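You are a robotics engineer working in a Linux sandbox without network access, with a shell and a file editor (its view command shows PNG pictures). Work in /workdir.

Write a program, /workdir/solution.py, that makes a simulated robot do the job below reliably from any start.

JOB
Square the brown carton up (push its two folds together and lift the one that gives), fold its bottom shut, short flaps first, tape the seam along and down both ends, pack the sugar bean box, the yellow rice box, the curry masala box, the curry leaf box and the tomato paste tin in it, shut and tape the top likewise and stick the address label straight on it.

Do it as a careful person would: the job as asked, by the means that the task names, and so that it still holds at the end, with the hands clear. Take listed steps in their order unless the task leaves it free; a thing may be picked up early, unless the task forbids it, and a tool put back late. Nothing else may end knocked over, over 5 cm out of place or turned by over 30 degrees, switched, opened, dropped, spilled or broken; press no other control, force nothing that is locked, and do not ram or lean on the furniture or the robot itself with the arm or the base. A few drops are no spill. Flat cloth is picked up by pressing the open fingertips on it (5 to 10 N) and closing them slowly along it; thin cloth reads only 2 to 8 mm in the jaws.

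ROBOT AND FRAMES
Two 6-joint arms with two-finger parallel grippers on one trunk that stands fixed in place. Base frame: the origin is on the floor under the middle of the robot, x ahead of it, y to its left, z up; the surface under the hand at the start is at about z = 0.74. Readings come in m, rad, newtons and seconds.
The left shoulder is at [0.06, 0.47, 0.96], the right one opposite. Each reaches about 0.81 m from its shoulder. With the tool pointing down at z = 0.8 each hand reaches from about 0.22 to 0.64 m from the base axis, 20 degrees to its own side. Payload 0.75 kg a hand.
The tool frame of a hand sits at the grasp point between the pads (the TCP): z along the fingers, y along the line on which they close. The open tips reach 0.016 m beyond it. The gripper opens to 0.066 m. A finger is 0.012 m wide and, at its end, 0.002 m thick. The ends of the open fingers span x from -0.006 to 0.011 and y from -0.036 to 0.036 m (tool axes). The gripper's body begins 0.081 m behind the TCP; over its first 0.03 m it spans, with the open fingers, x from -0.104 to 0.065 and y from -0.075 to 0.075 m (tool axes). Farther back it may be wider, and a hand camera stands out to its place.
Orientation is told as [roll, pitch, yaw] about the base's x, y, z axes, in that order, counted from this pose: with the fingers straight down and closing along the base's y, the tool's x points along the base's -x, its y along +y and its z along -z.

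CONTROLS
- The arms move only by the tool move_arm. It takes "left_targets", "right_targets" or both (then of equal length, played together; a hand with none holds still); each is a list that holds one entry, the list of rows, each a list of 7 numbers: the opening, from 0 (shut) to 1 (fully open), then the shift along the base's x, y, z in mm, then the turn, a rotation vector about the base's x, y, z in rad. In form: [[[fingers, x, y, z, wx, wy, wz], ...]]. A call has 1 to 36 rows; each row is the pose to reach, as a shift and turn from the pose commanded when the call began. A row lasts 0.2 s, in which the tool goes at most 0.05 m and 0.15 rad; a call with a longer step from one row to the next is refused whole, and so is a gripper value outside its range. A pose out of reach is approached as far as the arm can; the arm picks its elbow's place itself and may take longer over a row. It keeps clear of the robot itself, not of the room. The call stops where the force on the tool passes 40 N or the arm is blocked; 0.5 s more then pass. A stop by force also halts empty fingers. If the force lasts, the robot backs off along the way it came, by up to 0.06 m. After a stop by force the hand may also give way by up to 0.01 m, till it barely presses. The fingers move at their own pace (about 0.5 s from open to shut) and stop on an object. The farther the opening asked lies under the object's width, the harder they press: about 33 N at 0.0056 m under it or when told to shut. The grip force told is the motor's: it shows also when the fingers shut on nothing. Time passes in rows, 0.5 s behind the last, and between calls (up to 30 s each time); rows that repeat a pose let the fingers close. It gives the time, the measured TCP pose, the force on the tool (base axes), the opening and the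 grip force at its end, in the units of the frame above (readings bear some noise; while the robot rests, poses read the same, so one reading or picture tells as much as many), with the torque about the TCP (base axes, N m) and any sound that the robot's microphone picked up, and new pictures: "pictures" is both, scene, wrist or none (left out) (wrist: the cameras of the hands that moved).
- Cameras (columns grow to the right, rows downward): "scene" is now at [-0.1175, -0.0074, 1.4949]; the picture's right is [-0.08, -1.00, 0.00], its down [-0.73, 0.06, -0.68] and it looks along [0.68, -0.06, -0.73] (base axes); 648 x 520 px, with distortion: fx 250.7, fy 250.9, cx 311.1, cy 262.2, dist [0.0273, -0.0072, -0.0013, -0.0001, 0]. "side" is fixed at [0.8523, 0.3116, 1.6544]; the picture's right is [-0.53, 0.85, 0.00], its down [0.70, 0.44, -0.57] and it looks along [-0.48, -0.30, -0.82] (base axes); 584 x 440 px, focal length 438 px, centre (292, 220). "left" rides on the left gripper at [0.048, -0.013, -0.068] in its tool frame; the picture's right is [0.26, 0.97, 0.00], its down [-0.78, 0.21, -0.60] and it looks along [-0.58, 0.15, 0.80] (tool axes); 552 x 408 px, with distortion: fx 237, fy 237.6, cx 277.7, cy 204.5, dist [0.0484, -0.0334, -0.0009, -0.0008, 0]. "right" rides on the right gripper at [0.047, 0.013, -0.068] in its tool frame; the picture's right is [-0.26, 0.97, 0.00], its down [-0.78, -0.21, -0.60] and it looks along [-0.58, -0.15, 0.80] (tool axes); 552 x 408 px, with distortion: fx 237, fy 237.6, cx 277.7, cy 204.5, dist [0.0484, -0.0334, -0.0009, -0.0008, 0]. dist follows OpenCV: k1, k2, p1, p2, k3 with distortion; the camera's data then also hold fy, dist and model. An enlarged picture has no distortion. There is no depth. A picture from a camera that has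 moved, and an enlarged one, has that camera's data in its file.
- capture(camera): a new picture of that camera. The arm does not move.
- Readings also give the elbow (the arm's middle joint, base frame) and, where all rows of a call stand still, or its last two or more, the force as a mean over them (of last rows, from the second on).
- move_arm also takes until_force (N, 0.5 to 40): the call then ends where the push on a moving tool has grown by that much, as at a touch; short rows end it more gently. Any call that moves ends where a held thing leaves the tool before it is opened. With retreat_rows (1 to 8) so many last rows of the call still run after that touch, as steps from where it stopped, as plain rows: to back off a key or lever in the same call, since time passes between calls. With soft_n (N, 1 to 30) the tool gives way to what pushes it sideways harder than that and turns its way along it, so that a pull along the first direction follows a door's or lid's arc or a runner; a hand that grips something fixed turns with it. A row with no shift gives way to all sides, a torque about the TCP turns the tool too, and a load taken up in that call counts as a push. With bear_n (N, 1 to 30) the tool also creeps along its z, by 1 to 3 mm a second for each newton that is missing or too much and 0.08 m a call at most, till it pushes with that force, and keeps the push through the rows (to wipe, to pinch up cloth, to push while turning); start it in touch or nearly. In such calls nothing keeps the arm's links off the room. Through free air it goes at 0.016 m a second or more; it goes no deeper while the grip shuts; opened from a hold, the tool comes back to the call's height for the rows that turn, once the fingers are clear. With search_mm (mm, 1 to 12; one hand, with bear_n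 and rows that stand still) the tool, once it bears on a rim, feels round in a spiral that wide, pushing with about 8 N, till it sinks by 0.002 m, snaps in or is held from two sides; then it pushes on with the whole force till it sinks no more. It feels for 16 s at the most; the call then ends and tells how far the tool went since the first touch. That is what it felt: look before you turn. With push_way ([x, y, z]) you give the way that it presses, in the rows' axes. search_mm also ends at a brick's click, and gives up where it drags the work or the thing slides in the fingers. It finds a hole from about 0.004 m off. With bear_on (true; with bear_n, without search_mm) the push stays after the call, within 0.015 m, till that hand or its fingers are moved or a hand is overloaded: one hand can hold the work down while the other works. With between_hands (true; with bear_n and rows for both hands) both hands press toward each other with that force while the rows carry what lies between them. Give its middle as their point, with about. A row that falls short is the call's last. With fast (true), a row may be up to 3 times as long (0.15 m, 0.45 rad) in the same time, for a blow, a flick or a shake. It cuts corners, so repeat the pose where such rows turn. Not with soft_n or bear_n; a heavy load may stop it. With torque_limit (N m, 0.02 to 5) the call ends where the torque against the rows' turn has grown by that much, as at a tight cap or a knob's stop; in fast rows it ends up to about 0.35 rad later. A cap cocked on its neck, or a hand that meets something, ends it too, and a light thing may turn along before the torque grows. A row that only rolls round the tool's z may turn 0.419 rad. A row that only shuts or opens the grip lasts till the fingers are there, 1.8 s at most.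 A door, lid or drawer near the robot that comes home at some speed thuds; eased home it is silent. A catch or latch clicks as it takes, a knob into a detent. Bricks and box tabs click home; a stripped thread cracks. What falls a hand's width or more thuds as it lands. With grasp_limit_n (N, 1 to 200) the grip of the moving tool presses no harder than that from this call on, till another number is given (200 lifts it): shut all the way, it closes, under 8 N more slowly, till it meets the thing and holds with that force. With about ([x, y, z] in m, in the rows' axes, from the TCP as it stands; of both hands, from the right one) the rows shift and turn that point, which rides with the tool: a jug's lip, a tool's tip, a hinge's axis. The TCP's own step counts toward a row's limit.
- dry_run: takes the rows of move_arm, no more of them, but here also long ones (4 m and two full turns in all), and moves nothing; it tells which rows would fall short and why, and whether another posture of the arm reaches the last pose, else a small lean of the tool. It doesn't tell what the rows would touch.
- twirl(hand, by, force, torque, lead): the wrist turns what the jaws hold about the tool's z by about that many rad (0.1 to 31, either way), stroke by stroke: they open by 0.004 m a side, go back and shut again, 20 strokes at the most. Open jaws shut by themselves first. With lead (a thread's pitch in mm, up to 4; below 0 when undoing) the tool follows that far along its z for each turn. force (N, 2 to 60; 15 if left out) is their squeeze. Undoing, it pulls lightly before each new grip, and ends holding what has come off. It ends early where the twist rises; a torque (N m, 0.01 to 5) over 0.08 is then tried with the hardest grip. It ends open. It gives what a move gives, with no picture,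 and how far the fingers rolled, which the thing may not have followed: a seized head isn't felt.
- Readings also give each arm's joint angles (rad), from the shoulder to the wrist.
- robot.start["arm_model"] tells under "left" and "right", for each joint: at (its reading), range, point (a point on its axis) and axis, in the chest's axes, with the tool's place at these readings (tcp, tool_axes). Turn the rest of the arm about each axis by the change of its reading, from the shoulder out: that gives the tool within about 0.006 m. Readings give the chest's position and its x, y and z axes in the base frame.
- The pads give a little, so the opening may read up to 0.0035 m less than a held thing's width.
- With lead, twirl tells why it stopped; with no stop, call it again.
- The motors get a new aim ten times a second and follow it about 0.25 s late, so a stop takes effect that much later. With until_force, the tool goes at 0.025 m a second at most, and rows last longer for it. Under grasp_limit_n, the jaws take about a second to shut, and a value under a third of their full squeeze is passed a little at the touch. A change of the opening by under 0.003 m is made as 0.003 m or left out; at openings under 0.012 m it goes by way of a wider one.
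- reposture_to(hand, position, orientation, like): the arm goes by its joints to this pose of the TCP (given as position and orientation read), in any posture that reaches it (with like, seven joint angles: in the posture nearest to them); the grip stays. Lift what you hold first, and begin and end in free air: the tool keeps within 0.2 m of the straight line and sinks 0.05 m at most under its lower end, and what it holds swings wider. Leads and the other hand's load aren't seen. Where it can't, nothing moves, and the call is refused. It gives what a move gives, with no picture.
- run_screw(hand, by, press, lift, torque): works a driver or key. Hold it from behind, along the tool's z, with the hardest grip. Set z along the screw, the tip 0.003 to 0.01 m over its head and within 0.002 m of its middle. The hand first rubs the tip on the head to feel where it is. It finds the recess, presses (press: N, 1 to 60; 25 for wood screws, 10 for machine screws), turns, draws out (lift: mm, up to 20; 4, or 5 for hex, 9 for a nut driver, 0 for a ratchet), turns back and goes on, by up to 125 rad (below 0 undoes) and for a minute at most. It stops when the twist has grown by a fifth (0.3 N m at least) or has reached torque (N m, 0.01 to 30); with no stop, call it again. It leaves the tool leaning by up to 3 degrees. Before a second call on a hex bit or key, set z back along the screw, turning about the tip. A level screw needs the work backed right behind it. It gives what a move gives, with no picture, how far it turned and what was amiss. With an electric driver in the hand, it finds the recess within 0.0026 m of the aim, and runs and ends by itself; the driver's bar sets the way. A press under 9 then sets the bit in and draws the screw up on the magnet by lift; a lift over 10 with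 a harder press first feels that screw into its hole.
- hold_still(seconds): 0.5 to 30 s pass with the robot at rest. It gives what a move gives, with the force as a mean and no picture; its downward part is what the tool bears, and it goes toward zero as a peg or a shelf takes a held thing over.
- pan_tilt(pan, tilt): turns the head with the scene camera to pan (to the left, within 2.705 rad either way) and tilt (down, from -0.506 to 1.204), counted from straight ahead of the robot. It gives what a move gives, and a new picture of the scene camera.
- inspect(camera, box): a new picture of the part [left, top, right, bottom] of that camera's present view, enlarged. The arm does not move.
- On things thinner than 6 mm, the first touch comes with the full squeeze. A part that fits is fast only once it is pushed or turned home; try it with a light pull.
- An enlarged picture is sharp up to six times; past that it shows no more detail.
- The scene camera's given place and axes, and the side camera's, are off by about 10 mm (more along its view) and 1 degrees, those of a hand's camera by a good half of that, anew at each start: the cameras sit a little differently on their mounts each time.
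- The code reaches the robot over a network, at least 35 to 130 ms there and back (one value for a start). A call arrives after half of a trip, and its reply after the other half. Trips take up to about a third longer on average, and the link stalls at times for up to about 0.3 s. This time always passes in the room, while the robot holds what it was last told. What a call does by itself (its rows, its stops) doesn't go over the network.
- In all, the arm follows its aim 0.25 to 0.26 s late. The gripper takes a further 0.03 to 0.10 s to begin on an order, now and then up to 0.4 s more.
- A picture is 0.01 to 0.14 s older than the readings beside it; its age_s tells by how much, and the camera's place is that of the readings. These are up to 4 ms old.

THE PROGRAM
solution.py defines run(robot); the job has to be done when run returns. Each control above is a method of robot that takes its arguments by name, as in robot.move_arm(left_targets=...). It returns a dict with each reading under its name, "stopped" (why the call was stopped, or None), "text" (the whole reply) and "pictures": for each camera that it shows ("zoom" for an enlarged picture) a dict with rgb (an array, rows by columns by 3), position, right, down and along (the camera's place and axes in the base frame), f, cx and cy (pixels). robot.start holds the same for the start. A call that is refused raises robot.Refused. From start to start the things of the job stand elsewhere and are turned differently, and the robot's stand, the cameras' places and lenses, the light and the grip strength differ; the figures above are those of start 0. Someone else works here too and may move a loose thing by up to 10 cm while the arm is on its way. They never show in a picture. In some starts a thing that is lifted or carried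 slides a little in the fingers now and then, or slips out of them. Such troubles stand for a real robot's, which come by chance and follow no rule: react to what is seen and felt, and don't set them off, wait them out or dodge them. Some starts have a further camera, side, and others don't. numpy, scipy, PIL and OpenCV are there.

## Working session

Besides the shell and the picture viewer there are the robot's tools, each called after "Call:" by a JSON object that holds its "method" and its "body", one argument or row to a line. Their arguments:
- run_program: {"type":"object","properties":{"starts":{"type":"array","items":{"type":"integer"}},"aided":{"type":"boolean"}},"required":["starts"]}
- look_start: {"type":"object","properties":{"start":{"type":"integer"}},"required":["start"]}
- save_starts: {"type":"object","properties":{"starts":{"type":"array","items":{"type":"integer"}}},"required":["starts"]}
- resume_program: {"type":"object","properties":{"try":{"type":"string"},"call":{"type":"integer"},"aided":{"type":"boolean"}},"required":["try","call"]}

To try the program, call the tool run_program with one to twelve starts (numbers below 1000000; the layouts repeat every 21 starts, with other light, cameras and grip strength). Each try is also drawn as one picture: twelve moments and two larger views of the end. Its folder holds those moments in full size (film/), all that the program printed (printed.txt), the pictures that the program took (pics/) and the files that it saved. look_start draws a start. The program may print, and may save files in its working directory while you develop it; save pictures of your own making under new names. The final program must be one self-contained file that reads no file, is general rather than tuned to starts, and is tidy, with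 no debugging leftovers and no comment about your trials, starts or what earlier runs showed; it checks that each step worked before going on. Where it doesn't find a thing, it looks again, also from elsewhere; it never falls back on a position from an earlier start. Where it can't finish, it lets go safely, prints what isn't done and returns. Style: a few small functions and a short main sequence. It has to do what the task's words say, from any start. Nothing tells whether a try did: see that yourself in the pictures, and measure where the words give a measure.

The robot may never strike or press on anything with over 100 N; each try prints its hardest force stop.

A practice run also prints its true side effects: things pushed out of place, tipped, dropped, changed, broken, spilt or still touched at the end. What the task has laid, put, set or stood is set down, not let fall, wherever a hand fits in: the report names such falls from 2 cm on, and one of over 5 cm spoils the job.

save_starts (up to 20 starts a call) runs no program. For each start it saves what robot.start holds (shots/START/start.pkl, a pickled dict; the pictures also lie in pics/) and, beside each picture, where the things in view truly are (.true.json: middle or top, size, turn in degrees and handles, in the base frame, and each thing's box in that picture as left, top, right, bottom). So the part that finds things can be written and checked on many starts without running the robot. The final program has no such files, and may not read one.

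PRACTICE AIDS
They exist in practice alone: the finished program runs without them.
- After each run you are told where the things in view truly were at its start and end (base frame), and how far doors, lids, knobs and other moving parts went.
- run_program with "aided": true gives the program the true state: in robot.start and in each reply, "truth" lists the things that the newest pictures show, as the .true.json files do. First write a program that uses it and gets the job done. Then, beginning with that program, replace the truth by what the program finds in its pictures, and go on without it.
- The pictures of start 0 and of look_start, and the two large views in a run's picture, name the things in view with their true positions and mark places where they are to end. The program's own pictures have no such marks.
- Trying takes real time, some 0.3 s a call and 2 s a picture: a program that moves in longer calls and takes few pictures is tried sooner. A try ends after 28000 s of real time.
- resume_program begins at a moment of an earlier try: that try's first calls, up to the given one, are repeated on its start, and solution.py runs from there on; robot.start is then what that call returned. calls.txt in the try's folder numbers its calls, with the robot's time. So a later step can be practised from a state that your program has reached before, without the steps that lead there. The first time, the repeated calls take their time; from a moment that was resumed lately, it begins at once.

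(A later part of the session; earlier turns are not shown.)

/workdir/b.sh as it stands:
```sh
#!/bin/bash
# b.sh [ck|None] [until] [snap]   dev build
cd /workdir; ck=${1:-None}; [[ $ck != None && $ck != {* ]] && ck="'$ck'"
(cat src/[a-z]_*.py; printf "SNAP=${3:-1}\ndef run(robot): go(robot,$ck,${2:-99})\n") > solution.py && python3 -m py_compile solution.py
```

```bash
cd /workdir && ./b.sh None 99 0 && tail -3 solution.py && cat src/a_core.py
```

```text
    log('DONE'); return job
SNAP=0
def run(robot): go(robot,None,99)
"""Erect a carton, tape its bottom, pack it, tape its top and label it."""
import contextlib
import copy
import itertools
import re

import cv2
import numpy as np
from scipy.spatial.transform import Rotation

X, Y, Z = np.eye(3)
TABLE = 0.74
DOWN = np.diag([-1.0, 1.0, -1.0])
TIP, JAWS = 0.0165, 0.066
ROW_TIME = 0.2
SHOULDER, PARKED = np.array([[0.06, -0.47, 0.96], [0.33, -0.42, 1.05]])
NO_LOAD = (0.0, np.zeros(3))
JOINT_LIMITS = np.array([[-1.2, 2.0], [-1.81, 1.22], [0.04, 3.10], [-3.05, 3.05], [-1.83, 2.19], [-3.05, 3.05]])
JOINT_STIFFNESS = np.array([250.0, 270.0, 250.0, 80.0, 120.0, 60.0])


class Failed(Exception):
    """A step of the job could not be done."""


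# ---------------------------------------------------------------- geometry

def vec(*values):
    return np.array(values, float)


def norm(v):
    return float(np.linalg.norm(v))


def unit(v):
    return np.asarray(v, float) / np.linalg.norm(v)


def turn(rotation_vector):
    return Rotation.from_rotvec(rotation_vector).as_matrix()


def rot(axis, degrees):
    return turn(unit(axis) * np.radians(degrees))


def rotvec(R):
    return Rotation.from_matrix(R).as_rotvec()


def tool(along, closing):
    """Tool axes with the fingers pointing along one direction and closing along another."""
    z = unit(along)
    y = unit(closing - np.dot(closing, z) * z)
    return np.column_stack([np.cross(y, z), y, z])


def facing(along, closing, side=Z):
    """Of the two tool postures for these directions, the one with the hand's wide side (its -x) towards the given side."""
    return min((tool(along, s * closing) for s in (1, -1)), key=lambda R: R[:, 0] @ side)


def by_tip(tip, R, x=0.005):
    """The tool pose that puts the fingertips at a point; x picks a place across their 12 mm."""
    return tip - R @ vec(x, 0, TIP), R


def between(a, b, share):
    return a[0] + share * (b[0] - a[0]), turn(share * rotvec(b[1] @ a[1].T)) @ a[1]


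def apart(a, b, metres, radians):
    """The distance of two poses, counted in steps of the given size."""
    return max(norm(b[0] - a[0]) / metres, norm(rotvec(b[1] @ a[1].T)) / radians)


def heading(yaw):
    return vec(np.cos(yaw), np.sin(yaw), 0)


def about_y(a):
    c, s = np.cos(a), np.sin(a)
    return np.array([[c, 0, s], [0, 1, 0], [-s, 0, c]])


def about_z(a):
    c, s = np.cos(a), np.sin(a)
    return np.array([[c, -s, 0], [s, c, 0], [0, 0, 1]])


def wrap(a, period=2 * np.pi):
    return (a + period / 2) % period - period / 2


# ---------------------------------------------------------------- arms

def chain(side, q):
    """Tool position and axes, and the points and axes of the six joints (side: 1 right, -1 left)."""
    shoulder = SHOULDER * [1, side, 1]
    upper = about_z(side * q[0]) @ about_y(q[1])
    elbow = shoulder + upper @ vec(0.0595, 0, 0.3)
    fore = upper @ about_y(q[2])
    wrist = elbow + 0.3 * fore[:, 2]
    hand = fore @ about_z(side * q[3]) @ about_y(q[4])
    points = np.array([shoulder, shoulder, elbow, wrist, wrist, wrist])
    axes = np.array([side * Z, upper[:, 1], upper[:, 1], side * fore[:, 2], hand[:, 1], side * hand[:, 2]])
    return wrist + 0.1998 * hand[:, 2], hand @ about_z(side * q[5]), points, axes


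def joints_for(side, p, R, near=None):
    """Joint angles for a tool pose; of the two wrist postures, the one nearer to the given angles."""
    d = p - 0.1998 * R[:, 2] - SHOULDER * [1, side, 1]
    upper, offset = np.hypot(0.0595, 0.3), np.arctan2(0.0595, 0.3)
    waist = np.arctan2(d[1], d[0])
    bend = np.arccos(np.clip((d @ d - upper ** 2 - 0.09) / (0.6 * upper), -1, 1))
    lean = np.arctan2(np.hypot(d[0], d[1]), d[2]) - np.arctan2(0.3 * np.sin(bend), upper + 0.3 * np.cos(bend))
    M = (about_z(waist) @ about_y(lean + bend)).T @ R
    options = [vec(side * waist, lean - offset, bend + offset, side * np.arctan2(f * M[1, 2], f * M[0, 2]),
                   f * np.arccos(np.clip(M[2, 2], -1, 1)), side * np.arctan2(f * M[2, 1], -f * M[2, 0]))
               for f in (1, -1)]
    if near is None:
        return options[0]
    return min((near + wrap(q - near) for q in options), key=lambda q: norm(q - near))


class Arm:
    """One arm, with a model of how far its soft joints trail their command."""

    def __init__(self, name, side):
        self.name, self.side, self.shoulder = name, side, SHOULDER * [1, side, 1]
        self.grip = 1.0
        self.offset = np.zeros(6)
        self.way = np.zeros(6)
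        self.trim = np.zeros(6)
        self.load = NO_LOAD
        self.friction = vec(0.003, 0.018, 0.0075, 0.002, 0.003, 0.003)
        self.sag = vec(0, 0.0031, 0.0012, 0.012, 0.006, 0)
        self.doubt = [np.diag([(0.4 * f) ** 2, (0.3 * s) ** 2]) for f, s in zip(self.friction, self.sag)]

    def read(self, reply):
        n = self.name
        self.read_p = vec(*reply[n + '_position'])
        self.read_R = Rotation.from_euler('xyz', reply[n + '_orientation']).as_matrix() @ DOWN
        coarse = np.delete(vec(*reply[n + '_joint angles']), 2)
        fine = joints_for(self.side, self.read_p, self.read_R, coarse)
        self.q = (fine if np.abs(fine - coarse).max() < 0.008 else coarse) + self.offset
        self.p, self.R = chain(self.side, self.q)[:2]
        self.force = vec(*reply[n + '_contact_force'])
        self.width = reply[n + '_gripper_width']

    def rezero(self, offset):
        change, self.offset = offset - self.offset, offset
        self.q = self.q + change
        self.p, self.R = chain(self.side, self.q)[:2]
        self.aim_at(self.aim_q + change)

    def outward(self, at):
        """The level direction from the shoulder to a point."""
        return unit((at - self.shoulder) * [1, 1, 0])

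    def within(self, at, radius):
        """A point, drawn in level to so far from the shoulder if it lies farther."""
        return at - max((at - self.shoulder) @ self.outward(at) - radius, 0) * self.outward(at)

    def margin(self, q):
        """How far (rad) a posture is from joint limits and from a stretched elbow."""
        q = q - self.offset
        return min((q - JOINT_LIMITS[:, 0]).min(), (JOINT_LIMITS[:, 1] - q).min(), q[2] - 0.35)

    def follow(self, poses, q):
        """Joint angles along straight lines through the poses from posture q, and the margin of that way."""
        way, worst = [], self.margin(q)
        for pose in poses:
            start = chain(self.side, q)[:2]
            count = int(apart(start, pose, 0.03, 0.12)) + 1
            for t in np.arange(1, count + 1) / count:
                last, q = q, joints_for(self.side, *between(start, pose, t), q)
                worst = min(worst, self.margin(q), max(0.6 - np.abs(q - last).max(), 0.03))
            way.append(q)
        return way, worst

    def posture(self, poses, allowed=lambda q: True):
        """The wrist posture at the first pose from which all the poses are best reached, and its margin."""
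        q = joints_for(self.side, *poses[0])
        options = [q, wrap(q * [1, 1, 1, 1, -1, 1] + [0, 0, 0, np.pi, 0, np.pi])]
        margins = [self.follow(poses, q)[1] if allowed(q) else -1 for q in options]
        best = int(np.argmax([min(m, 0.3) - 0.01 * np.abs(q[[3, 5]]).sum() for m, q in zip(margins, options)]))
        return options[best], margins[best]

    def terms(self, q, way):
        """Per joint: friction term, own weight's torque, and the give under what the hand carries."""
        p, R, points, axes = chain(self.side, q)

        def torque(weight, at):
            return np.einsum('ij,ij->i', axes, np.cross(at - points, weight * Z))

        own = (torque(3.9, points[2]) * [1, 1, 0, 0, 0, 0]
               + torque(9.8, (points[2] + points[3]) / 2) * [1, 1, 1, 0, 0, 0] + torque(8.8, p - 0.12 * R[:, 2]))
        carried = torque(self.load[0], p + R @ self.load[1])
        drag = way * vec(1, 0.62 + 0.06 * abs(own[1] + carried[1]), 1, 1, 1, 1)
        return drag, own, carried / JOINT_STIFFNESS

    def lead(self, q, way):
        """How far the command has to lie beyond the joint angles wanted."""
        drag, own, give = self.terms(q, way)
        return self.friction * drag + self.sag * own + give

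    def command(self, q, way):
        return chain(self.side, q - self.offset + self.lead(q, way) + self.trim)[:2]

    def observed_lead(self):
        return joints_for(self.side, *self.sent, self.q) + self.offset - self.q

    def learn(self, moved):
        """Refine the joint model after a move through free air; after a stop, refine the guess of the command instead."""
        if self.adrift:
            self.sent = self.command(self.q, self.way)
            return
        miss = self.observed_lead() - self.lead(self.q, self.way)
        drag, own, _ = self.terms(self.q, self.way)
        for i in np.flatnonzero(moved & (np.abs(miss) < 0.025)):
            h = vec(drag[i], own[i])
            gain = self.doubt[i] @ h / (h @ self.doubt[i] @ h + 0.003 ** 2)
            self.friction[i] += gain[0] * miss[i]
            self.sag[i] += gain[1] * miss[i]
            self.doubt[i] = self.doubt[i] - np.outer(gain, h @ self.doubt[i])

    def aim_at(self, q):
        self.aim_q = q
        self.aim_p, self.aim_R = chain(self.side, q)[:2]

    def lag(self, way):
        """How far the arm is held back in a direction; it presses with about 1.2 N for each millimetre."""
        return (self.aim_p - self.p) @ way

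    def holds(self, thickness):
        return self.grip == 0 and abs(self.width - thickness) < min(0.6 * thickness, 0.008)

    def resume_from_reading(self):
        """After a stop the command is not told; take it from where the arm rests."""
        self.way, self.trim, self.adrift = np.zeros(6), np.zeros(6), True
        self.aim_at(self.q)
        self.sent = self.command(self.q, self.way)


def lay_rows(paths, speed, spin):
    """Cut each arm's waypoints (position, axes, grip; None keeps a value) into rows of joint angles and grip."""
    now = {a: (a.aim_p, a.aim_R, a.grip, a.aim_q) for a in paths}
    rows = {a: [] for a in paths}
    for k in range(max(map(len, paths.values()))):
        goal, count = {}, 1.0
        for a, path in paths.items():
            given = tuple(path[min(k, len(path) - 1)]) + (None, None)
            goal[a] = tuple(old if new is None else new for new, old in zip(given[:3], now[a]))
            count = max(count, apart(now[a], goal[a], speed * ROW_TIME, spin * ROW_TIME))
        count = int(np.ceil(count - 1e-6))
        for a in paths:
            q = now[a][3]
            for t in np.arange(1, count + 1) / count:
                q = joints_for(a.side, *between(now[a], goal[a], t), q)
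                rows[a].append((q, goal[a][2]))
            now[a] = (*goal[a], q)
    return rows


def next_call(rows):
    """The commands of one call, in steps that the robot accepts: (poses, their row, how many rows are done by then)."""
    now, steps = {a: a.sent for a in rows[0]}, []
    for k, row in enumerate(rows):
        goal = {a: a.command(q, way) for a, (q, _, way) in row.items()}
        count = int(max(apart(now[a], goal[a], 0.049, 0.148) for a in row)) + 1
        steps += [({a: between(now[a], goal[a], n / count) for a in row}, row, k + n // count) for n in range(1, count + 1)]
        now = goal
    return steps[:int(np.ceil(len(steps) / np.ceil(len(steps) / 36)))]


class Rig:
    """The robot: both arms and the cameras."""

    def __init__(self, robot):
        self.robot = robot
        self.left, self.right = Arm('left', -1), Arm('right', 1)
        self.arms = (self.left, self.right)
        self.sounds = ''
        self.note(robot.start)
        for arm in self.arms:
            arm.resume_from_reading()

    def note(self, reply):
        if 'left_position' in reply:
            for arm in self.arms:
                arm.read(reply)
        self.sounds += ' '.join(re.findall(r'heard: .*', reply['text']))
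        return reply

    def call(self, name, **arguments):
        return self.note(getattr(self.robot, name)(**arguments))

    def assume(self, arm, q):
        """Go to a posture through free air, by an absolute pose, so that the command is known exactly."""
        try:
            self.reposture(arm, q)
        except self.robot.Refused:
            raised = joints_for(arm.side, PARKED * [1, arm.side, 1], DOWN)[:3]
            for goal in (np.r_[raised, arm.aim_q[3:]], np.r_[raised, q[3:]], q):
                self.sweep(arm, goal)

    def reposture(self, arm, q):
        arm.way, arm.trim = np.zeros(6), np.zeros(6)
        p, R = arm.command(q, arm.way)
        self.call('reposture_to', hand=arm.name, position=p.tolist(), like=np.insert(q, 2, 0).tolist(),
                  orientation=Rotation.from_matrix(R @ DOWN).as_euler('xyz').tolist())
        arm.sent, arm.adrift = (p, R), False
        arm.aim_at(q)

    def park(self, *arms):
        for arm in arms or self.arms:
            if not self.parked(arm):
                self.assume(arm, joints_for(arm.side, PARKED * [1, arm.side, 1], DOWN))

    def parked(self, arm):
        return apart((arm.aim_p, arm.aim_R), (PARKED * [1, arm.side, 1], DOWN), 0.001, 0.01) < 1

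    def play(self, rows, **options):
        """Send each arm's rows of (joint angles, grip, friction way); go on after a row that falls a little short."""
        rows = [dict(zip(rows, row)) for row in zip(*rows.values())]
        while rows:
            steps = next_call(rows)
            targets = {a.name + '_targets': [[[float(row[a][1]), *(1000 * (poses[a][0] - a.sent[0])).tolist(),
                                               *rotvec(poses[a][1] @ a.sent[1].T).tolist()] for poses, row, _ in steps]]
                       for a in rows[0]}
            reply = self.call('move_arm', **targets, **options)
            short = re.findall(r'(left|right) hand out of reach.*?row (\d+).*?short by ([\d.]+) m', reply['text'])
            poses, row, done = steps[min((int(n) for _, n, _ in short), default=len(steps)) - 1]
            for a, (q, a.grip, a.way) in row.items():
                a.sent = a.command(a.q, a.way) if any(name == a.name for name, _, _ in short) else poses[a]
                a.aim_at(joints_for(a.side, *chain(a.side, q)[:2], a.q))
            if reply['stopped'] or any(float(metres) > 0.035 for _, _, metres in short):
                for a in row:
                    a.resume_from_reading()
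                raise Failed(reply['stopped'] or 'a pose was out of reach')
            rows = rows[max(done, 1) if short else done:]

    def move(self, paths, speed=0.2, spin=0.7, hold=0, free=False, **options):
        """Move the arms through their waypoints together; free says that they touch nothing at the end."""
        rows, travel = {}, {}
        for arm, laid in lay_rows(paths, speed, spin).items():
            q0, way, run = arm.aim_q, arm.way, np.zeros(6)
            rows[arm] = []
            for q, grip in laid + laid[-1:] * hold:
                step = q - q0
                run = np.where(step * run < 0, step, run + step)
                q0, way = q, np.clip(way + step / 0.0015, -1, 1)
                rows[arm].append((q, grip, way))
            travel[arm] = np.abs(run) > 0.03
            if free:
                arm.trim = np.zeros(6)
        self.play(rows, **options)
        if free:
            for arm in paths:
                arm.learn(travel[arm])

    def sweep(self, arm, q):
        """Go straight by the joints, which may take the wrist through its stretched posture."""
        change = q - arm.aim_q
        count = int(np.abs(change * [2, 2, 2, 1, 1, 1]).max() / 0.1) + 1
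        arm.trim = np.zeros(6)
        self.play({arm: [(q - k / count * change, arm.grip, np.sign(change)) for k in reversed(range(count))]})
        arm.learn(np.zeros(6, bool))
        if norm(arm.q - q) > 0.6:
            raise Failed(f'the {arm.name} arm did not reach its posture')

    def go(self, arm, p=None, R=None, grip=None, **options):
        self.move({arm: [(p, R, grip)]}, **options)

    def shift(self, arm, d, **options):
        self.go(arm, arm.aim_p + d, **options)

    def glide(self, arm, p, R, like=None):
        """Through free air: straight where the wrist allows it, else by the joints."""
        (q,), margin = arm.follow([(p, R)], arm.aim_q)
        if margin > 0.05 and (like is None or norm(q - like) < 0.1):
            self.go(arm, p, R, speed=0.25, free=True)
        else:
            self.assume(arm, arm.posture([(p, R)])[0] if like is None else like)

    def reach(self, arm, poses, grip=None, height=1.08):
        """Travel above everything to the first of the poses, in a posture that suits them all."""
        p, R = poses[0]
        wrist = vec(p[0], p[1], max(height, p[2])) - 0.2 * R[:, 2]
        above = arm.within(wrist, np.sqrt(0.59 ** 2 - (wrist - arm.shoulder)[2] ** 2)) + 0.2 * R[:, 2]
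        q, margin = arm.posture(poses)
        if margin < 0:
            raise Failed(f'the {arm.name} hand cannot reach {np.round(p, 2)}')
        if arm.aim_p[2] < height - 0.01:
            self.glide(arm, vec(*arm.aim_p[:2], height), arm.aim_R)
        if grip is not None and grip != arm.grip:
            self.go(arm, grip=grip)
        high = joints_for(arm.side, above, R, q)
        self.glide(arm, above, R, high if arm.margin(high) > 0.05 else None)
        self.glide(arm, p, R, q)

    def settle(self, *arms, within=0.0015, tries=2):
        """In free air, take out what is left of the joints' lag."""
        for _ in range(tries):
            rows = {}
            for a in arms:
                if norm(a.aim_p - a.p) > within or norm(rotvec(a.aim_R @ a.R.T)) > 8 * within:
                    error = a.aim_q - a.q
                    way = np.where(np.abs(error) > 0.0015, np.sign(error), a.way)
                    seen = a.observed_lead() - a.lead(a.q, a.way)
                    a.trim = np.where(way * a.way > 0, seen, 0.3 * seen).clip(-0.03, 0.03)
                    rows[a] = [(a.aim_q, a.grip, way)] * 2
            if rows:
                self.play(rows)

    def pinch(self, ways, thickness):
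        """Bring the open fingers along their ways, shut them, and check that they hold something so thick."""
        self.move(ways, speed=0.06, free=True)
        self.settle(*ways)
        if any(norm(arm.aim_p - arm.p) > 0.012 for arm in ways):
            raise Failed('the fingers did not get to what they were to grip')
        self.move({arm: [(None, None, 0)] for arm in ways}, hold=4)
        self.show('pinch', *ways)  #D
        if not all(arm.holds(thickness) for arm in ways):
            raise Failed('the fingers missed what they were to grip')

    def withdraw(self, *arms):
        """Let go, draw the hands back and up, and park them."""
        arms = [arm for arm in arms or self.arms if not self.parked(arm)]
        for arm in arms:
            self.go(arm, grip=min(arm.width / JAWS + 0.3, 1), hold=2, grasp_limit_n=200)
            arm.load = NO_LOAD
        for arm in arms:
            for way in (-0.05 * arm.aim_R[:, 2], 0.05 * Z, 0.05 * Z, 0.05 * Z):
                if arm.aim_p[2] < 1.07 and arm.follow([(arm.aim_p + way, arm.aim_R)], arm.aim_q)[1] > 0.03:
                    with contextlib.suppress(Failed):
                        self.shift(arm, way, speed=0.08)
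        for arm in arms:
            self.park(arm)

    def retry(self, step, *arms, tries=3):
        """Do a step; if it fails, withdraw the arms and begin it anew."""
        for left in reversed(range(tries)):
            try:
                return step()
            except (Failed, self.robot.Refused) as trouble:
                self.trouble(trouble)  #D
                if not left:
                    raise Failed(trouble) from None
                self.withdraw(*arms)
```

Call:
{"method": "run_program", "body": {
  "starts": [41,46,57,58,59,61,48,63,64,65,66,68],
  "aided": true
}}

```text
start 41: the program ran to its end; ended at 470 s after 258 calls; force stops 0; side effects: none; picture: runs/086_start41/film.png
truly, at the start (base frame, m): brown carton middle [0.365, -0.007, 0.742], turned -83.0 degrees; sugar bean box middle [0.324, 0.228, 0.761], turned 110.0 degrees; brown carton inside top [0.32, -0.012, 0.828], turned -83.0 degrees; yellow rice box middle [0.522, 0.298, 0.761], turned 51.0 degrees; curry masala box middle [0.564, 0.019, 0.755], turned 120.0 degrees; curry leaf box middle [0.356, 0.368, 0.754], turned -154.0 degrees; tomato paste tin middle [0.353, -0.373, 0.759], turned -107.0 degrees; address label middle [0.688, 0.274, 0.815], turned -118.0 degrees; brown carton left wall middle [0.361, 0.028, 0.749], turned to 2.0 degrees (shut 90.0, open 0.0); brown carton front bottom flap middle [0.271, -0.018, 0.742], turned to 0.0 degrees (shut 90.0, open 0.0); brown carton back wall middle [0.384, -0.176, 0.752], turned to 178.0 degrees (shut 90.0, open 0.0); brown carton left bottom flap middle [0.271, 0.018, 0.749], turned to 0.0 degrees (shut 90.0, open 0.0); brown carton back bottom flap middle [0.291, -0.186, 0.752],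 turned to 0.0 degrees (shut 90.0, open 0.0); brown carton front top flap middle [0.458, 0.004, 0.742], turned to 0.0 degrees (shut 90.0, open 0.0); brown carton left top flap middle [0.45, 0.038, 0.749], turned to 0.0 degrees (shut 90.0, open 0.0); brown carton right wall middle [0.388, -0.211, 0.745], turned to 2.0 degrees (shut 90.0, open 0.0)
truly, at the end (base frame, m): brown carton middle [0.321, -0.073, 0.876], turned -42.0 degrees; sugar bean box middle [0.324, 0.228, 0.761], turned 110.0 degrees; brown carton inside top [0.379, -0.009, 0.921], turned -42.0 degrees; yellow rice box middle [0.522, 0.298, 0.761], turned 51.0 degrees; curry masala box middle [0.474, 0.397, 0.755], turned 75.0 degrees; curry leaf box middle [0.356, 0.368, 0.754], turned -154.0 degrees; tomato paste tin middle [0.353, -0.373, 0.759], turned -107.0 degrees; address label middle [0.688, 0.274, 0.815], turned -118.0 degrees; red tape gun middle [0.446, -0.404, 0.769], turned 34.0 degrees; brown carton front bottom flap middle [0.3, -0.096, 0.957], turned to -46.1 degrees (shut 90.0, open 0.0); brown carton left wall middle [0.292, 0.071, 0.876], turned to 87.7 degrees (shut 90.0, open 0.0); brown carton right bottom flap middle [0.441, -0.063, 0.923], turned to 90.4 degrees (shut 90.0, open 0.0); brown carton right wall middle [0.472, -0.093, 0.876], turned to 87.7 degrees (shut 90.0, open 0.0); brown carton back bottom flap middle [0.443, 0.052, 0.97], turned to -1.5 degrees (shut 90.0, open 0.0); brown carton left bottom flap middle [0.322, 0.041, 0.924], turned to 88.5 degrees (shut 90.0, open 0.0); brown carton back wall middle [0.442, 0.051, 0.876], turned to 92.3 degrees (shut 90.0, open 0.0)
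truly, parts that move: brown carton left wall turns from 90 (shut) to 0 (open) degrees: 2 at the start, 2 to 94 on the way, 87.7 at the end; brown carton front bottom flap turns from 90 (shut) to 0 (open) degrees: 0 at the start, -50.1 to 0 on the way, -46.1 at the end; brown carton back wall turns from 90 (shut) to 0 (open) degrees: 178 at the start, 45 to 178 on the way, 92.3 at the end; brown carton left bottom flap turns from 90 (shut) to 0 (open) degrees: 0 at the start, -0.7 to 146.5 on the way, 88.5 at the end; brown carton back bottom flap turns from 90 (shut) to 0 (open) degrees: 0 at the start, -2.3 to 0.2 on the way, -1.5 at the end; brown carton front top flap turns from 90 (shut) to 0 (open) degrees: 0 at the start, 0 to 1.3 on the way, 1 at the end; brown carton left top flap turns from 90 (shut) to 0 (open) degrees: 0 at the start, -0.1 to 0 on the way, -0.1 at the end; brown carton right wall turns from 90 (shut) to 0 (open) degrees: 2 at the start, 2 to 135 on the way, 87.7 at the end
FAILED shutting and taping the bottom the left hand cannot reach [0.47 0.08 0.93]

start 46: the program ran to its end; ended at 1381 s after 774 calls; force stops 6, the hardest at 57 N; side effects: pk gun is still touched; picture: runs/086_start46/film.png
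truly, at the start (base frame, m): brown carton middle [0.34, -0.025, 0.742], turned -70.0 degrees; sugar bean box middle [0.268, 0.277, 0.761], turned 145.0 degrees; brown carton inside top [0.298, -0.04, 0.828], turned -70.0 degrees; yellow rice box middle [0.376, 0.425, 0.761], turned -30.0 degrees; curry masala box middle [0.588, 0.07, 0.755], turned 70.0 degrees; curry leaf box middle [0.427, 0.285, 0.754], turned -133.0 degrees; tomato paste tin middle [0.271, -0.335, 0.759], turned -90.0 degrees; address label middle [0.56, 0.312, 0.815], turned -76.0 degrees; label feeder middle [0.586, 0.318, 0.777], turned -76.0 degrees; brown carton left bottom flap middle [0.243, -0.022, 0.749], turned to 0.0 degrees (shut 90.0, open 0.0); brown carton left wall middle [0.328, 0.008, 0.749], turned to 2.0 degrees (shut 90.0, open 0.0); brown carton front bottom flap middle [0.251, -0.056, 0.742], turned to 0.0 degrees (shut 90.0, open 0.0); brown carton left top flap middle [0.412, 0.039, 0.749], turned to 0.0 degrees (shut 90.0, open 0.0); brown carton front top flap middle [0.428, 0.007, 0.742], turned to 0.0 degrees (shut 90.0, open 0.0); brown carton back bottom flap middle [0.308, -0.216, 0.752], turned to 0.0 degrees (shut 90.0, open 0.0); brown carton back wall middle [0.397, -0.185, 0.752], turned to 178.0 degrees (shut 90.0, open 0.0)
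truly, at the end (base frame, m): brown carton middle [0.426, -0.161, 0.792], turned 153.0 degrees; sugar bean box middle [0.397, -0.052, 0.768], turned 67.0 degrees; brown carton inside top [0.466, -0.084, 0.748], turned 153.0 degrees; curry masala box middle [0.392, -0.052, 0.804], turned 62.0 degrees; curry leaf box middle [0.466, -0.056, 0.799], turned 64.0 degrees; tomato paste tin middle [0.433, -0.121, 0.804], turned -27.0 degrees; address label middle [0.477, -0.044, 0.845], turned -117.0 degrees; red tape gun middle [0.253, 0.088, 0.802], turned -66.0 degrees; brown carton right wall middle [0.356, -0.027, 0.792], turned to 87.9 degrees (shut 90.0, open 0.0); brown carton right top flap middle [0.395, -0.045, 0.839], turned to 90.0 degrees (shut 90.0, open 0.0); brown carton back top flap middle [0.481, -0.043, 0.843], turned to 90.3 degrees (shut 90.0, open 0.0); brown carton back wall middle [0.501, -0.004, 0.792], turned to 92.1 degrees (shut 90.0, open 0.0); brown carton back bottom flap middle [0.481, -0.043, 0.742], turned to 90.0 degrees (shut 90.0, open 0.0); brown carton front top flap middle [0.446, -0.123, 0.843], turned to 90.1 degrees (shut 90.0, open 0.0); brown carton front bottom flap middle [0.446, -0.123, 0.742], turned to 90.0 degrees (shut 90.0, open 0.0); label feeder middle [0.586, 0.318, 0.777], turned -76.0 degrees
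truly, parts that move: brown carton left bottom flap turns from 90 (shut) to 0 (open) degrees: 0 at the start, -2.6 to 142.2 on the way, 89.7 at the end; brown carton left wall turns from 90 (shut) to 0 (open) degrees: 2 at the start, 2 to 135 on the way, 87.9 at the end; brown carton front bottom flap turns from 90 (shut) to 0 (open) degrees: 0 at the start, 0 to 90.3 on the way, 90 at the end; brown carton left top flap turns from 90 (shut) to 0 (open) degrees: 0 at the start, 0 to 150 on the way, 91.2 at the end; brown carton front top flap turns from 90 (shut) to 0 (open) degrees: 0 at the start, -64.6 to 90.3 on the way, 90.1 at the end; brown carton back bottom flap turns from 90 (shut) to 0 (open) degrees: 0 at the start, -1 to 90.3 on the way, 90 at the end; brown carton back wall turns from 90 (shut) to 0 (open) degrees: 178 at the start, 45 to 178 on the way, 92.1 at the end; brown carton back top flap turns from 90 (shut) to 0 (open) degrees: 0 at the start, -60.9 to 90.3 on the way, 90.3 at the end
FAILED putting the tape gun back a pose was out of reach

start 57: the program ran to its end; ended at 1051 s after 583 calls; force stops 2, the hardest at 48 N; side effects: none; picture: runs/086_start57/film.png
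truly, at the start (base frame, m): brown carton middle [0.5, -0.039, 0.742], turned -83.0 degrees; sugar bean box middle [0.371, 0.172, 0.761], turned 0.0 degrees; brown carton inside top [0.455, -0.044, 0.828], turned -83.0 degrees; yellow rice box middle [0.377, 0.255, 0.761], turned 5.0 degrees; curry masala box middle [0.526, 0.137, 0.755], turned 1.0 degrees; curry leaf box middle [0.51, 0.327, 0.754], turned 44.0 degrees; tomato paste tin middle [0.352, -0.362, 0.759], turned -66.0 degrees; address label middle [0.7, 0.152, 0.815], turned -80.0 degrees; brown carton front bottom flap middle [0.406, -0.05, 0.742], turned to 0.0 degrees (shut 90.0, open 0.0); brown carton left bottom flap middle [0.406, -0.015, 0.749], turned to 0.0 degrees (shut 90.0, open 0.0); brown carton back bottom flap middle [0.427, -0.219, 0.752], turned to 0.0 degrees (shut 90.0, open 0.0); brown carton left wall middle [0.495, -0.004, 0.749], turned to 2.0 degrees (shut 90.0, open 0.0); brown carton back wall middle [0.52, -0.208, 0.752], turned to 178.0 degrees (shut 90.0, open 0.0); brown carton left top flap middle [0.585, 0.007, 0.749], turned to 0.0 degrees (shut 90.0, open 0.0); label feeder middle [0.725, 0.157, 0.777], turned -80.0 degrees; brown carton front top flap middle [0.593, -0.028, 0.742], turned to 0.0 degrees (shut 90.0, open 0.0)
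truly, at the end (base frame, m): brown carton middle [0.302, -0.069, 0.792], turned 170.0 degrees; sugar bean box middle [0.31, 0.003, 0.766], turned -109.0 degrees; brown carton inside top [0.316, 0.016, 0.748], turned 170.0 degrees; yellow rice box middle [0.387, -0.023, 0.775], turned 75.0 degrees; curry masala box middle [0.534, 0.214, 0.755], turned 1.0 degrees; curry leaf box middle [0.51, 0.327, 0.754], turned 44.0 degrees; tomato paste tin middle [0.352, -0.362, 0.759], turned -66.0 degrees; address label middle [0.7, 0.152, 0.815], turned -80.0 degrees; brown carton back top flap middle [0.33, 0.127, 0.879], turned to -34.0 degrees (shut 90.0, open 0.0); brown carton front top flap middle [0.298, -0.094, 0.878], turned to -35.5 degrees (shut 90.0, open 0.0); red tape gun middle [0.58, -0.409, 0.769], turned 11.0 degrees; brown carton back wall middle [0.326, 0.103, 0.792], turned to 91.7 degrees (shut 90.0, open 0.0); brown carton right top flap middle [0.227, 0.032, 0.866], turned to 51.5 degrees (shut 90.0, open 0.0)
truly, parts that move: brown carton front bottom flap turns from 90 (shut) to 0 (open) degrees: 0 at the start, -0.4 to 90.1 on the way, 90 at the end; brown carton left bottom flap turns from 90 (shut) to 0 (open) degrees: 0 at the start, 0 to 152.6 on the way, 89.7 at the end; brown carton back bottom flap turns from 90 (shut) to 0 (open) degrees: 0 at the start, -1 to 90.3 on the way, 90 at the end; brown carton left wall turns from 90 (shut) to 0 (open) degrees: 2 at the start, 2 to 135 on the way, 88.3 at the end; brown carton back wall turns from 90 (shut) to 0 (open) degrees: 178 at the start, 45 to 178 on the way, 91.7 at the end; brown carton left top flap turns from 90 (shut) to 0 (open) degrees: 0 at the start, 0 to 0 on the way, -0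 at the end; brown carton front top flap turns from 90 (shut) to 0 (open) degrees: 0 at the start, -63.1 to 2.7 on the way, -35.5 at the end; brown carton back top flap turns from 90 (shut) to 0 (open) degrees: 0 at the start, -61.6 to 2.5 on the way, -34 at the end
FAILED packing the goods the yellow rice box was not found

start 58: the program ran to its end; ended at 777 s after 423 calls; force stops 2, the hardest at 40 N; side effects: none; picture: runs/086_start58/film.png
truly, at the start (base frame, m): brown carton middle [0.426, 0.072, 0.742], turned -91.0 degrees; sugar bean box middle [0.374, 0.28, 0.761], turned -72.0 degrees; brown carton inside top [0.381, 0.072, 0.828], turned -91.0 degrees; yellow rice box middle [0.278, 0.45, 0.761], turned 132.0 degrees; curry masala box middle [0.662, 0.176, 0.755], turned 43.0 degrees; curry leaf box middle [0.512, 0.318, 0.754], turned 59.0 degrees; tomato paste tin middle [0.231, -0.126, 0.759], turned 149.0 degrees; address label middle [0.618, 0.316, 0.815], turned -78.0 degrees; brown carton front bottom flap middle [0.332, 0.073, 0.742], turned to 0.0 degrees (shut 90.0, open 0.0); brown carton left bottom flap middle [0.336, 0.108, 0.749], turned to 0.0 degrees (shut 90.0, open 0.0); brown carton back bottom flap middle [0.33, -0.097, 0.752], turned to 0.0 degrees (shut 90.0, open 0.0); brown carton left wall middle [0.426, 0.107, 0.749], turned to 2.0 degrees (shut 90.0, open 0.0); brown carton back wall middle [0.424, -0.098, 0.752], turned to 178.0 degrees (shut 90.0, open 0.0); brown carton front top flap middle [0.52, 0.07, 0.742], turned to 0.0 degrees (shut 90.0, open 0.0); brown carton left top flap middle [0.516, 0.106, 0.749], turned to 0.0 degrees (shut 90.0, open 0.0); brown carton back top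 flap middle [0.517, -0.099, 0.752], turned to 0.0 degrees (shut 90.0, open 0.0)
truly, at the end (base frame, m): brown carton middle [0.297, -0.132, 0.876], turned -27.0 degrees; sugar bean box middle [0.376, 0.336, 0.761], turned -27.0 degrees; brown carton inside top [0.337, -0.055, 0.921], turned -27.0 degrees; yellow rice box middle [0.278, 0.45, 0.761], turned 132.0 degrees; curry masala box middle [0.662, 0.176, 0.755], turned 43.0 degrees; curry leaf box middle [0.512, 0.318, 0.754], turned 59.0 degrees; tomato paste tin middle [0.316, -0.503, 0.759], turned -165.0 degrees; address label middle [0.618, 0.316, 0.815], turned -78.0 degrees; red tape gun middle [0.412, -0.339, 0.769], turned 7.0 degrees; brown carton front bottom flap middle [0.317, -0.094, 0.927], turned to 90.1 degrees (shut 90.0, open 0.0); brown carton right bottom flap middle [0.411, -0.091, 0.922], turned to 91.2 degrees (shut 90.0, open 0.0); brown carton right wall middle [0.448, -0.112, 0.876], turned to 87.7 degrees (shut 90.0, open 0.0); brown carton front top flap middle [0.298, -0.131, 0.783], turned to 1.3 degrees (shut 90.0, open 0.0); brown carton right top flap middle [0.448, -0.112, 0.787], turned to 0.0 degrees (shut 90.0, open 0.0); brown carton back bottom flap middle [0.363, -0.019, 0.927], turned to 90.3 degrees (shut 90.0, open 0.0); brown carton left bottom flap middle [0.269, -0.022, 0.922], turned to 92.1 degrees (shut 90.0, open 0.0)
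truly, parts that move: brown carton front bottom flap turns from 90 (shut) to 0 (open) degrees: 0 at the start, -0.7 to 90.3 on the way, 90.1 at the end; brown carton left bottom flap turns from 90 (shut) to 0 (open) degrees: 0 at the start, -2.1 to 152.5 on the way, 92.1 at the end; brown carton back bottom flap turns from 90 (shut) to 0 (open) degrees: 0 at the start, -1.5 to 90.3 on the way, 90.3 at the end; brown carton left wall turns from 90 (shut) to 0 (open) degrees: 2 at the start, 2 to 135 on the way, 87.7 at the end; brown carton back wall turns from 90 (shut) to 0 (open) degrees: 178 at the start, 45 to 178 on the way, 92.3 at the end; brown carton front top flap turns from 90 (shut) to 0 (open) degrees: 0 at the start, -0.2 to 4.1 on the way, 1.3 at the end; brown carton left top flap turns from 90 (shut) to 0 (open) degrees: 0 at the start, 0 to 0 on the way, 0 at the end; brown carton back top flap turns from 90 (shut) to 0 (open) degrees: 0 at the start, -1 to 1.4 on the way, -1 at the end
FAILED shutting and taping the bottom stopped in row 4 (right hand): the force on the tool passed its limit at 40 N (the readings are from after the stop); the commanded pose is now the measured one

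start 59: the program ran to its end; ended at 1331 s after 683 calls; force stops 0; side effects: none; picture: runs/086_start59/film.png
truly, at the start (base frame, m): brown carton middle [0.344, 0.074, 0.742], turned -91.0 degrees; sugar bean box middle [0.3, 0.341, 0.761], turned -34.0 degrees; brown carton inside top [0.299, 0.075, 0.828], turned -91.0 degrees; yellow rice box middle [0.273, 0.48, 0.761], turned -105.0 degrees; curry masala box middle [0.382, 0.482, 0.755], turned -92.0 degrees; curry leaf box middle [0.431, 0.358, 0.754], turned 75.0 degrees; tomato paste tin middle [0.231, -0.248, 0.759], turned 164.0 degrees; address label middle [0.606, 0.322, 0.815], turned -69.0 degrees; brown carton front bottom flap middle [0.25, 0.076, 0.742], turned to 0.0 degrees (shut 90.0, open 0.0); brown carton left bottom flap middle [0.255, 0.111, 0.749], turned to 0.0 degrees (shut 90.0, open 0.0); brown carton left wall middle [0.345, 0.109, 0.749], turned to 2.0 degrees (shut 90.0, open 0.0); brown carton back bottom flap middle [0.247, -0.094, 0.752], turned to 0.0 degrees (shut 90.0, open 0.0); brown carton back wall middle [0.34, -0.096, 0.752], turned to 178.0 degrees (shut 90.0, open 0.0); brown carton front top flap middle [0.438, 0.072, 0.742], turned to 0.0 degrees (shut 90.0, open 0.0); brown carton left top flap middle [0.435, 0.107, 0.749], turned to 0.0 degrees (shut 90.0, open 0.0); brown carton back top flap middle [0.434, -0.098, 0.752], turned to 0.0 degrees (shut 90.0, open 0.0)
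truly, at the end (base frame, m): brown carton middle [0.358, -0.119, 0.792], turned 158.0 degrees; sugar bean box middle [0.32, -0.008, 0.768], turned -109.0 degrees; brown carton inside top [0.39, -0.039, 0.748], turned 158.0 degrees; yellow rice box middle [0.388, -0.042, 0.764], turned -113.0 degrees; curry masala box middle [0.317, -0.011, 0.804], turned -110.0 degrees; curry leaf box middle [0.396, -0.01, 0.799], turned -112.0 degrees; tomato paste tin middle [0.362, -0.08, 0.804], turned -126.0 degrees; address label middle [0.401, 0.005, 0.845], turned -111.0 degrees; red tape gun middle [0.477, -0.279, 0.769], turned 13.0 degrees; brown carton front top flap middle [0.374, -0.079, 0.843], turned to 90.1 degrees (shut 90.0, open 0.0); label feeder middle [0.63, 0.331, 0.777], turned -69.0 degrees; brown carton left top flap middle [0.46, -0.068, 0.839], turned to 90.0 degrees (shut 90.0, open 0.0)
truly, parts that move: brown carton front bottom flap turns from 90 (shut) to 0 (open) degrees: 0 at the start, 0 to 90.3 on the way, 90 at the end; brown carton left bottom flap turns from 90 (shut) to 0 (open) degrees: 0 at the start, -2.8 to 152.4 on the way, 89.7 at the end; brown carton left wall turns from 90 (shut) to 0 (open) degrees: 2 at the start, 2 to 135 on the way, 87.9 at the end; brown carton back bottom flap turns from 90 (shut) to 0 (open) degrees: 0 at the start, -0.4 to 90.3 on the way, 90 at the end; brown carton back wall turns from 90 (shut) to 0 (open) degrees: 178 at the start, 45 to 178 on the way, 92.1 at the end; brown carton front top flap turns from 90 (shut) to 0 (open) degrees: 0 at the start, -62.6 to 90.3 on the way, 90.1 at the end; brown carton left top flap turns from 90 (shut) to 0 (open) degrees: 0 at the start, 0 to 148.5 on the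 way, 90 at the end; brown carton back top flap turns from 90 (shut) to 0 (open) degrees: 0 at the start, -63.9 to 90.3 on the way, 90.3 at the end

start 61: the program ran to its end; ended at 941 s after 499 calls; force stops 0; side effects: none; picture: runs/086_start61/film.png
truly, at the start (base frame, m): brown carton middle [0.432, 0.092, 0.742], turned -94.0 degrees; sugar bean box middle [0.329, 0.267, 0.761], turned -9.0 degrees; brown carton inside top [0.387, 0.095, 0.828], turned -94.0 degrees; yellow rice box middle [0.358, 0.428, 0.761], turned -88.0 degrees; curry masala box middle [0.663, 0.2, 0.755], turned 85.0 degrees; curry leaf box middle [0.545, 0.343, 0.754], turned 129.0 degrees; tomato paste tin middle [0.309, -0.321, 0.759], turned -117.0 degrees; address label middle [0.646, 0.345, 0.815], turned -92.0 degrees; brown carton back bottom flap middle [0.326, -0.071, 0.752], turned to 0.0 degrees (shut 90.0, open 0.0); brown carton back wall middle [0.42, -0.077, 0.752], turned to 178.0 degrees (shut 90.0, open 0.0); brown carton front bottom flap middle [0.338, 0.099, 0.742], turned to 0.0 degrees (shut 90.0, open 0.0); brown carton left bottom flap middle [0.344, 0.133, 0.749], turned to 0.0 degrees (shut 90.0, open 0.0); brown carton left wall middle [0.434, 0.127, 0.749], turned to 2.0 degrees (shut 90.0, open 0.0); brown carton back top flap middle [0.514, -0.084, 0.752], turned to 0.0 degrees (shut 90.0, open 0.0); brown carton front top flap middle [0.525, 0.086, 0.742], turned to 0.0 degrees (shut 90.0, open 0.0); brown carton left top flap middle [0.524, 0.121, 0.749], turned to 0.0 degrees (shut 90.0, open 0.0)
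truly, at the end (base frame, m): brown carton middle [0.355, -0.115, 0.792], turned 159.0 degrees; brown carton inside top [0.387, -0.034, 0.748], turned 159.0 degrees; yellow rice box middle [0.386, -0.037, 0.764], turned -111.0 degrees; curry masala box middle [0.315, -0.015, 0.804], turned -112.0 degrees; curry leaf box middle [0.395, -0.005, 0.799], turned -113.0 degrees; tomato paste tin middle [0.362, -0.074, 0.804], turned -48.0 degrees; address label middle [0.394, 0.008, 0.845], turned -111.0 degrees; red tape gun middle [0.483, -0.374, 0.769], turned 35.0 degrees; brown carton front top flap middle [0.371, -0.075, 0.843], turned to 90.1 degrees (shut 90.0, open 0.0); brown carton left top flap middle [0.457, -0.063, 0.839], turned to 90.0 degrees (shut 90.0, open 0.0); label feeder middle [0.672, 0.344, 0.777], turned -92.0 degrees
truly, parts that move: brown carton back bottom flap turns from 90 (shut) to 0 (open) degrees: 0 at the start, -1.5 to 90.3 on the way, 90 at the end; brown carton back wall turns from 90 (shut) to 0 (open) degrees: 178 at the start, 45 to 178 on the way, 92.2 at the end; brown carton front bottom flap turns from 90 (shut) to 0 (open) degrees: 0 at the start, -1.5 to 90.2 on the way, 90 at the end; brown carton left bottom flap turns from 90 (shut) to 0 (open) degrees: 0 at the start, -0.5 to 149 on the way, 89.7 at the end; brown carton left wall turns from 90 (shut) to 0 (open) degrees: 2 at the start, 2 to 135 on the way, 87.8 at the end; brown carton back top flap turns from 90 (shut) to 0 (open) degrees: 0 at the start, -62.2 to 90.3 on the way, 90.3 at the end; brown carton front top flap turns from 90 (shut) to 0 (open) degrees: 0 at the start, -64.6 to 90.3 on the way, 90.1 at the end; brown carton left top flap turns from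 90 (shut) to 0 (open) degrees: 0 at the start, 0 to 146.1 on the way, 90 at the end

start 48: the program ran to its end; ended at 512 s after 340 calls; force stops 1, the hardest at 40 N; side effects: pk carton back bottom is still touched; pk carton front bottom is still touched; picture: runs/086_start48/film.png
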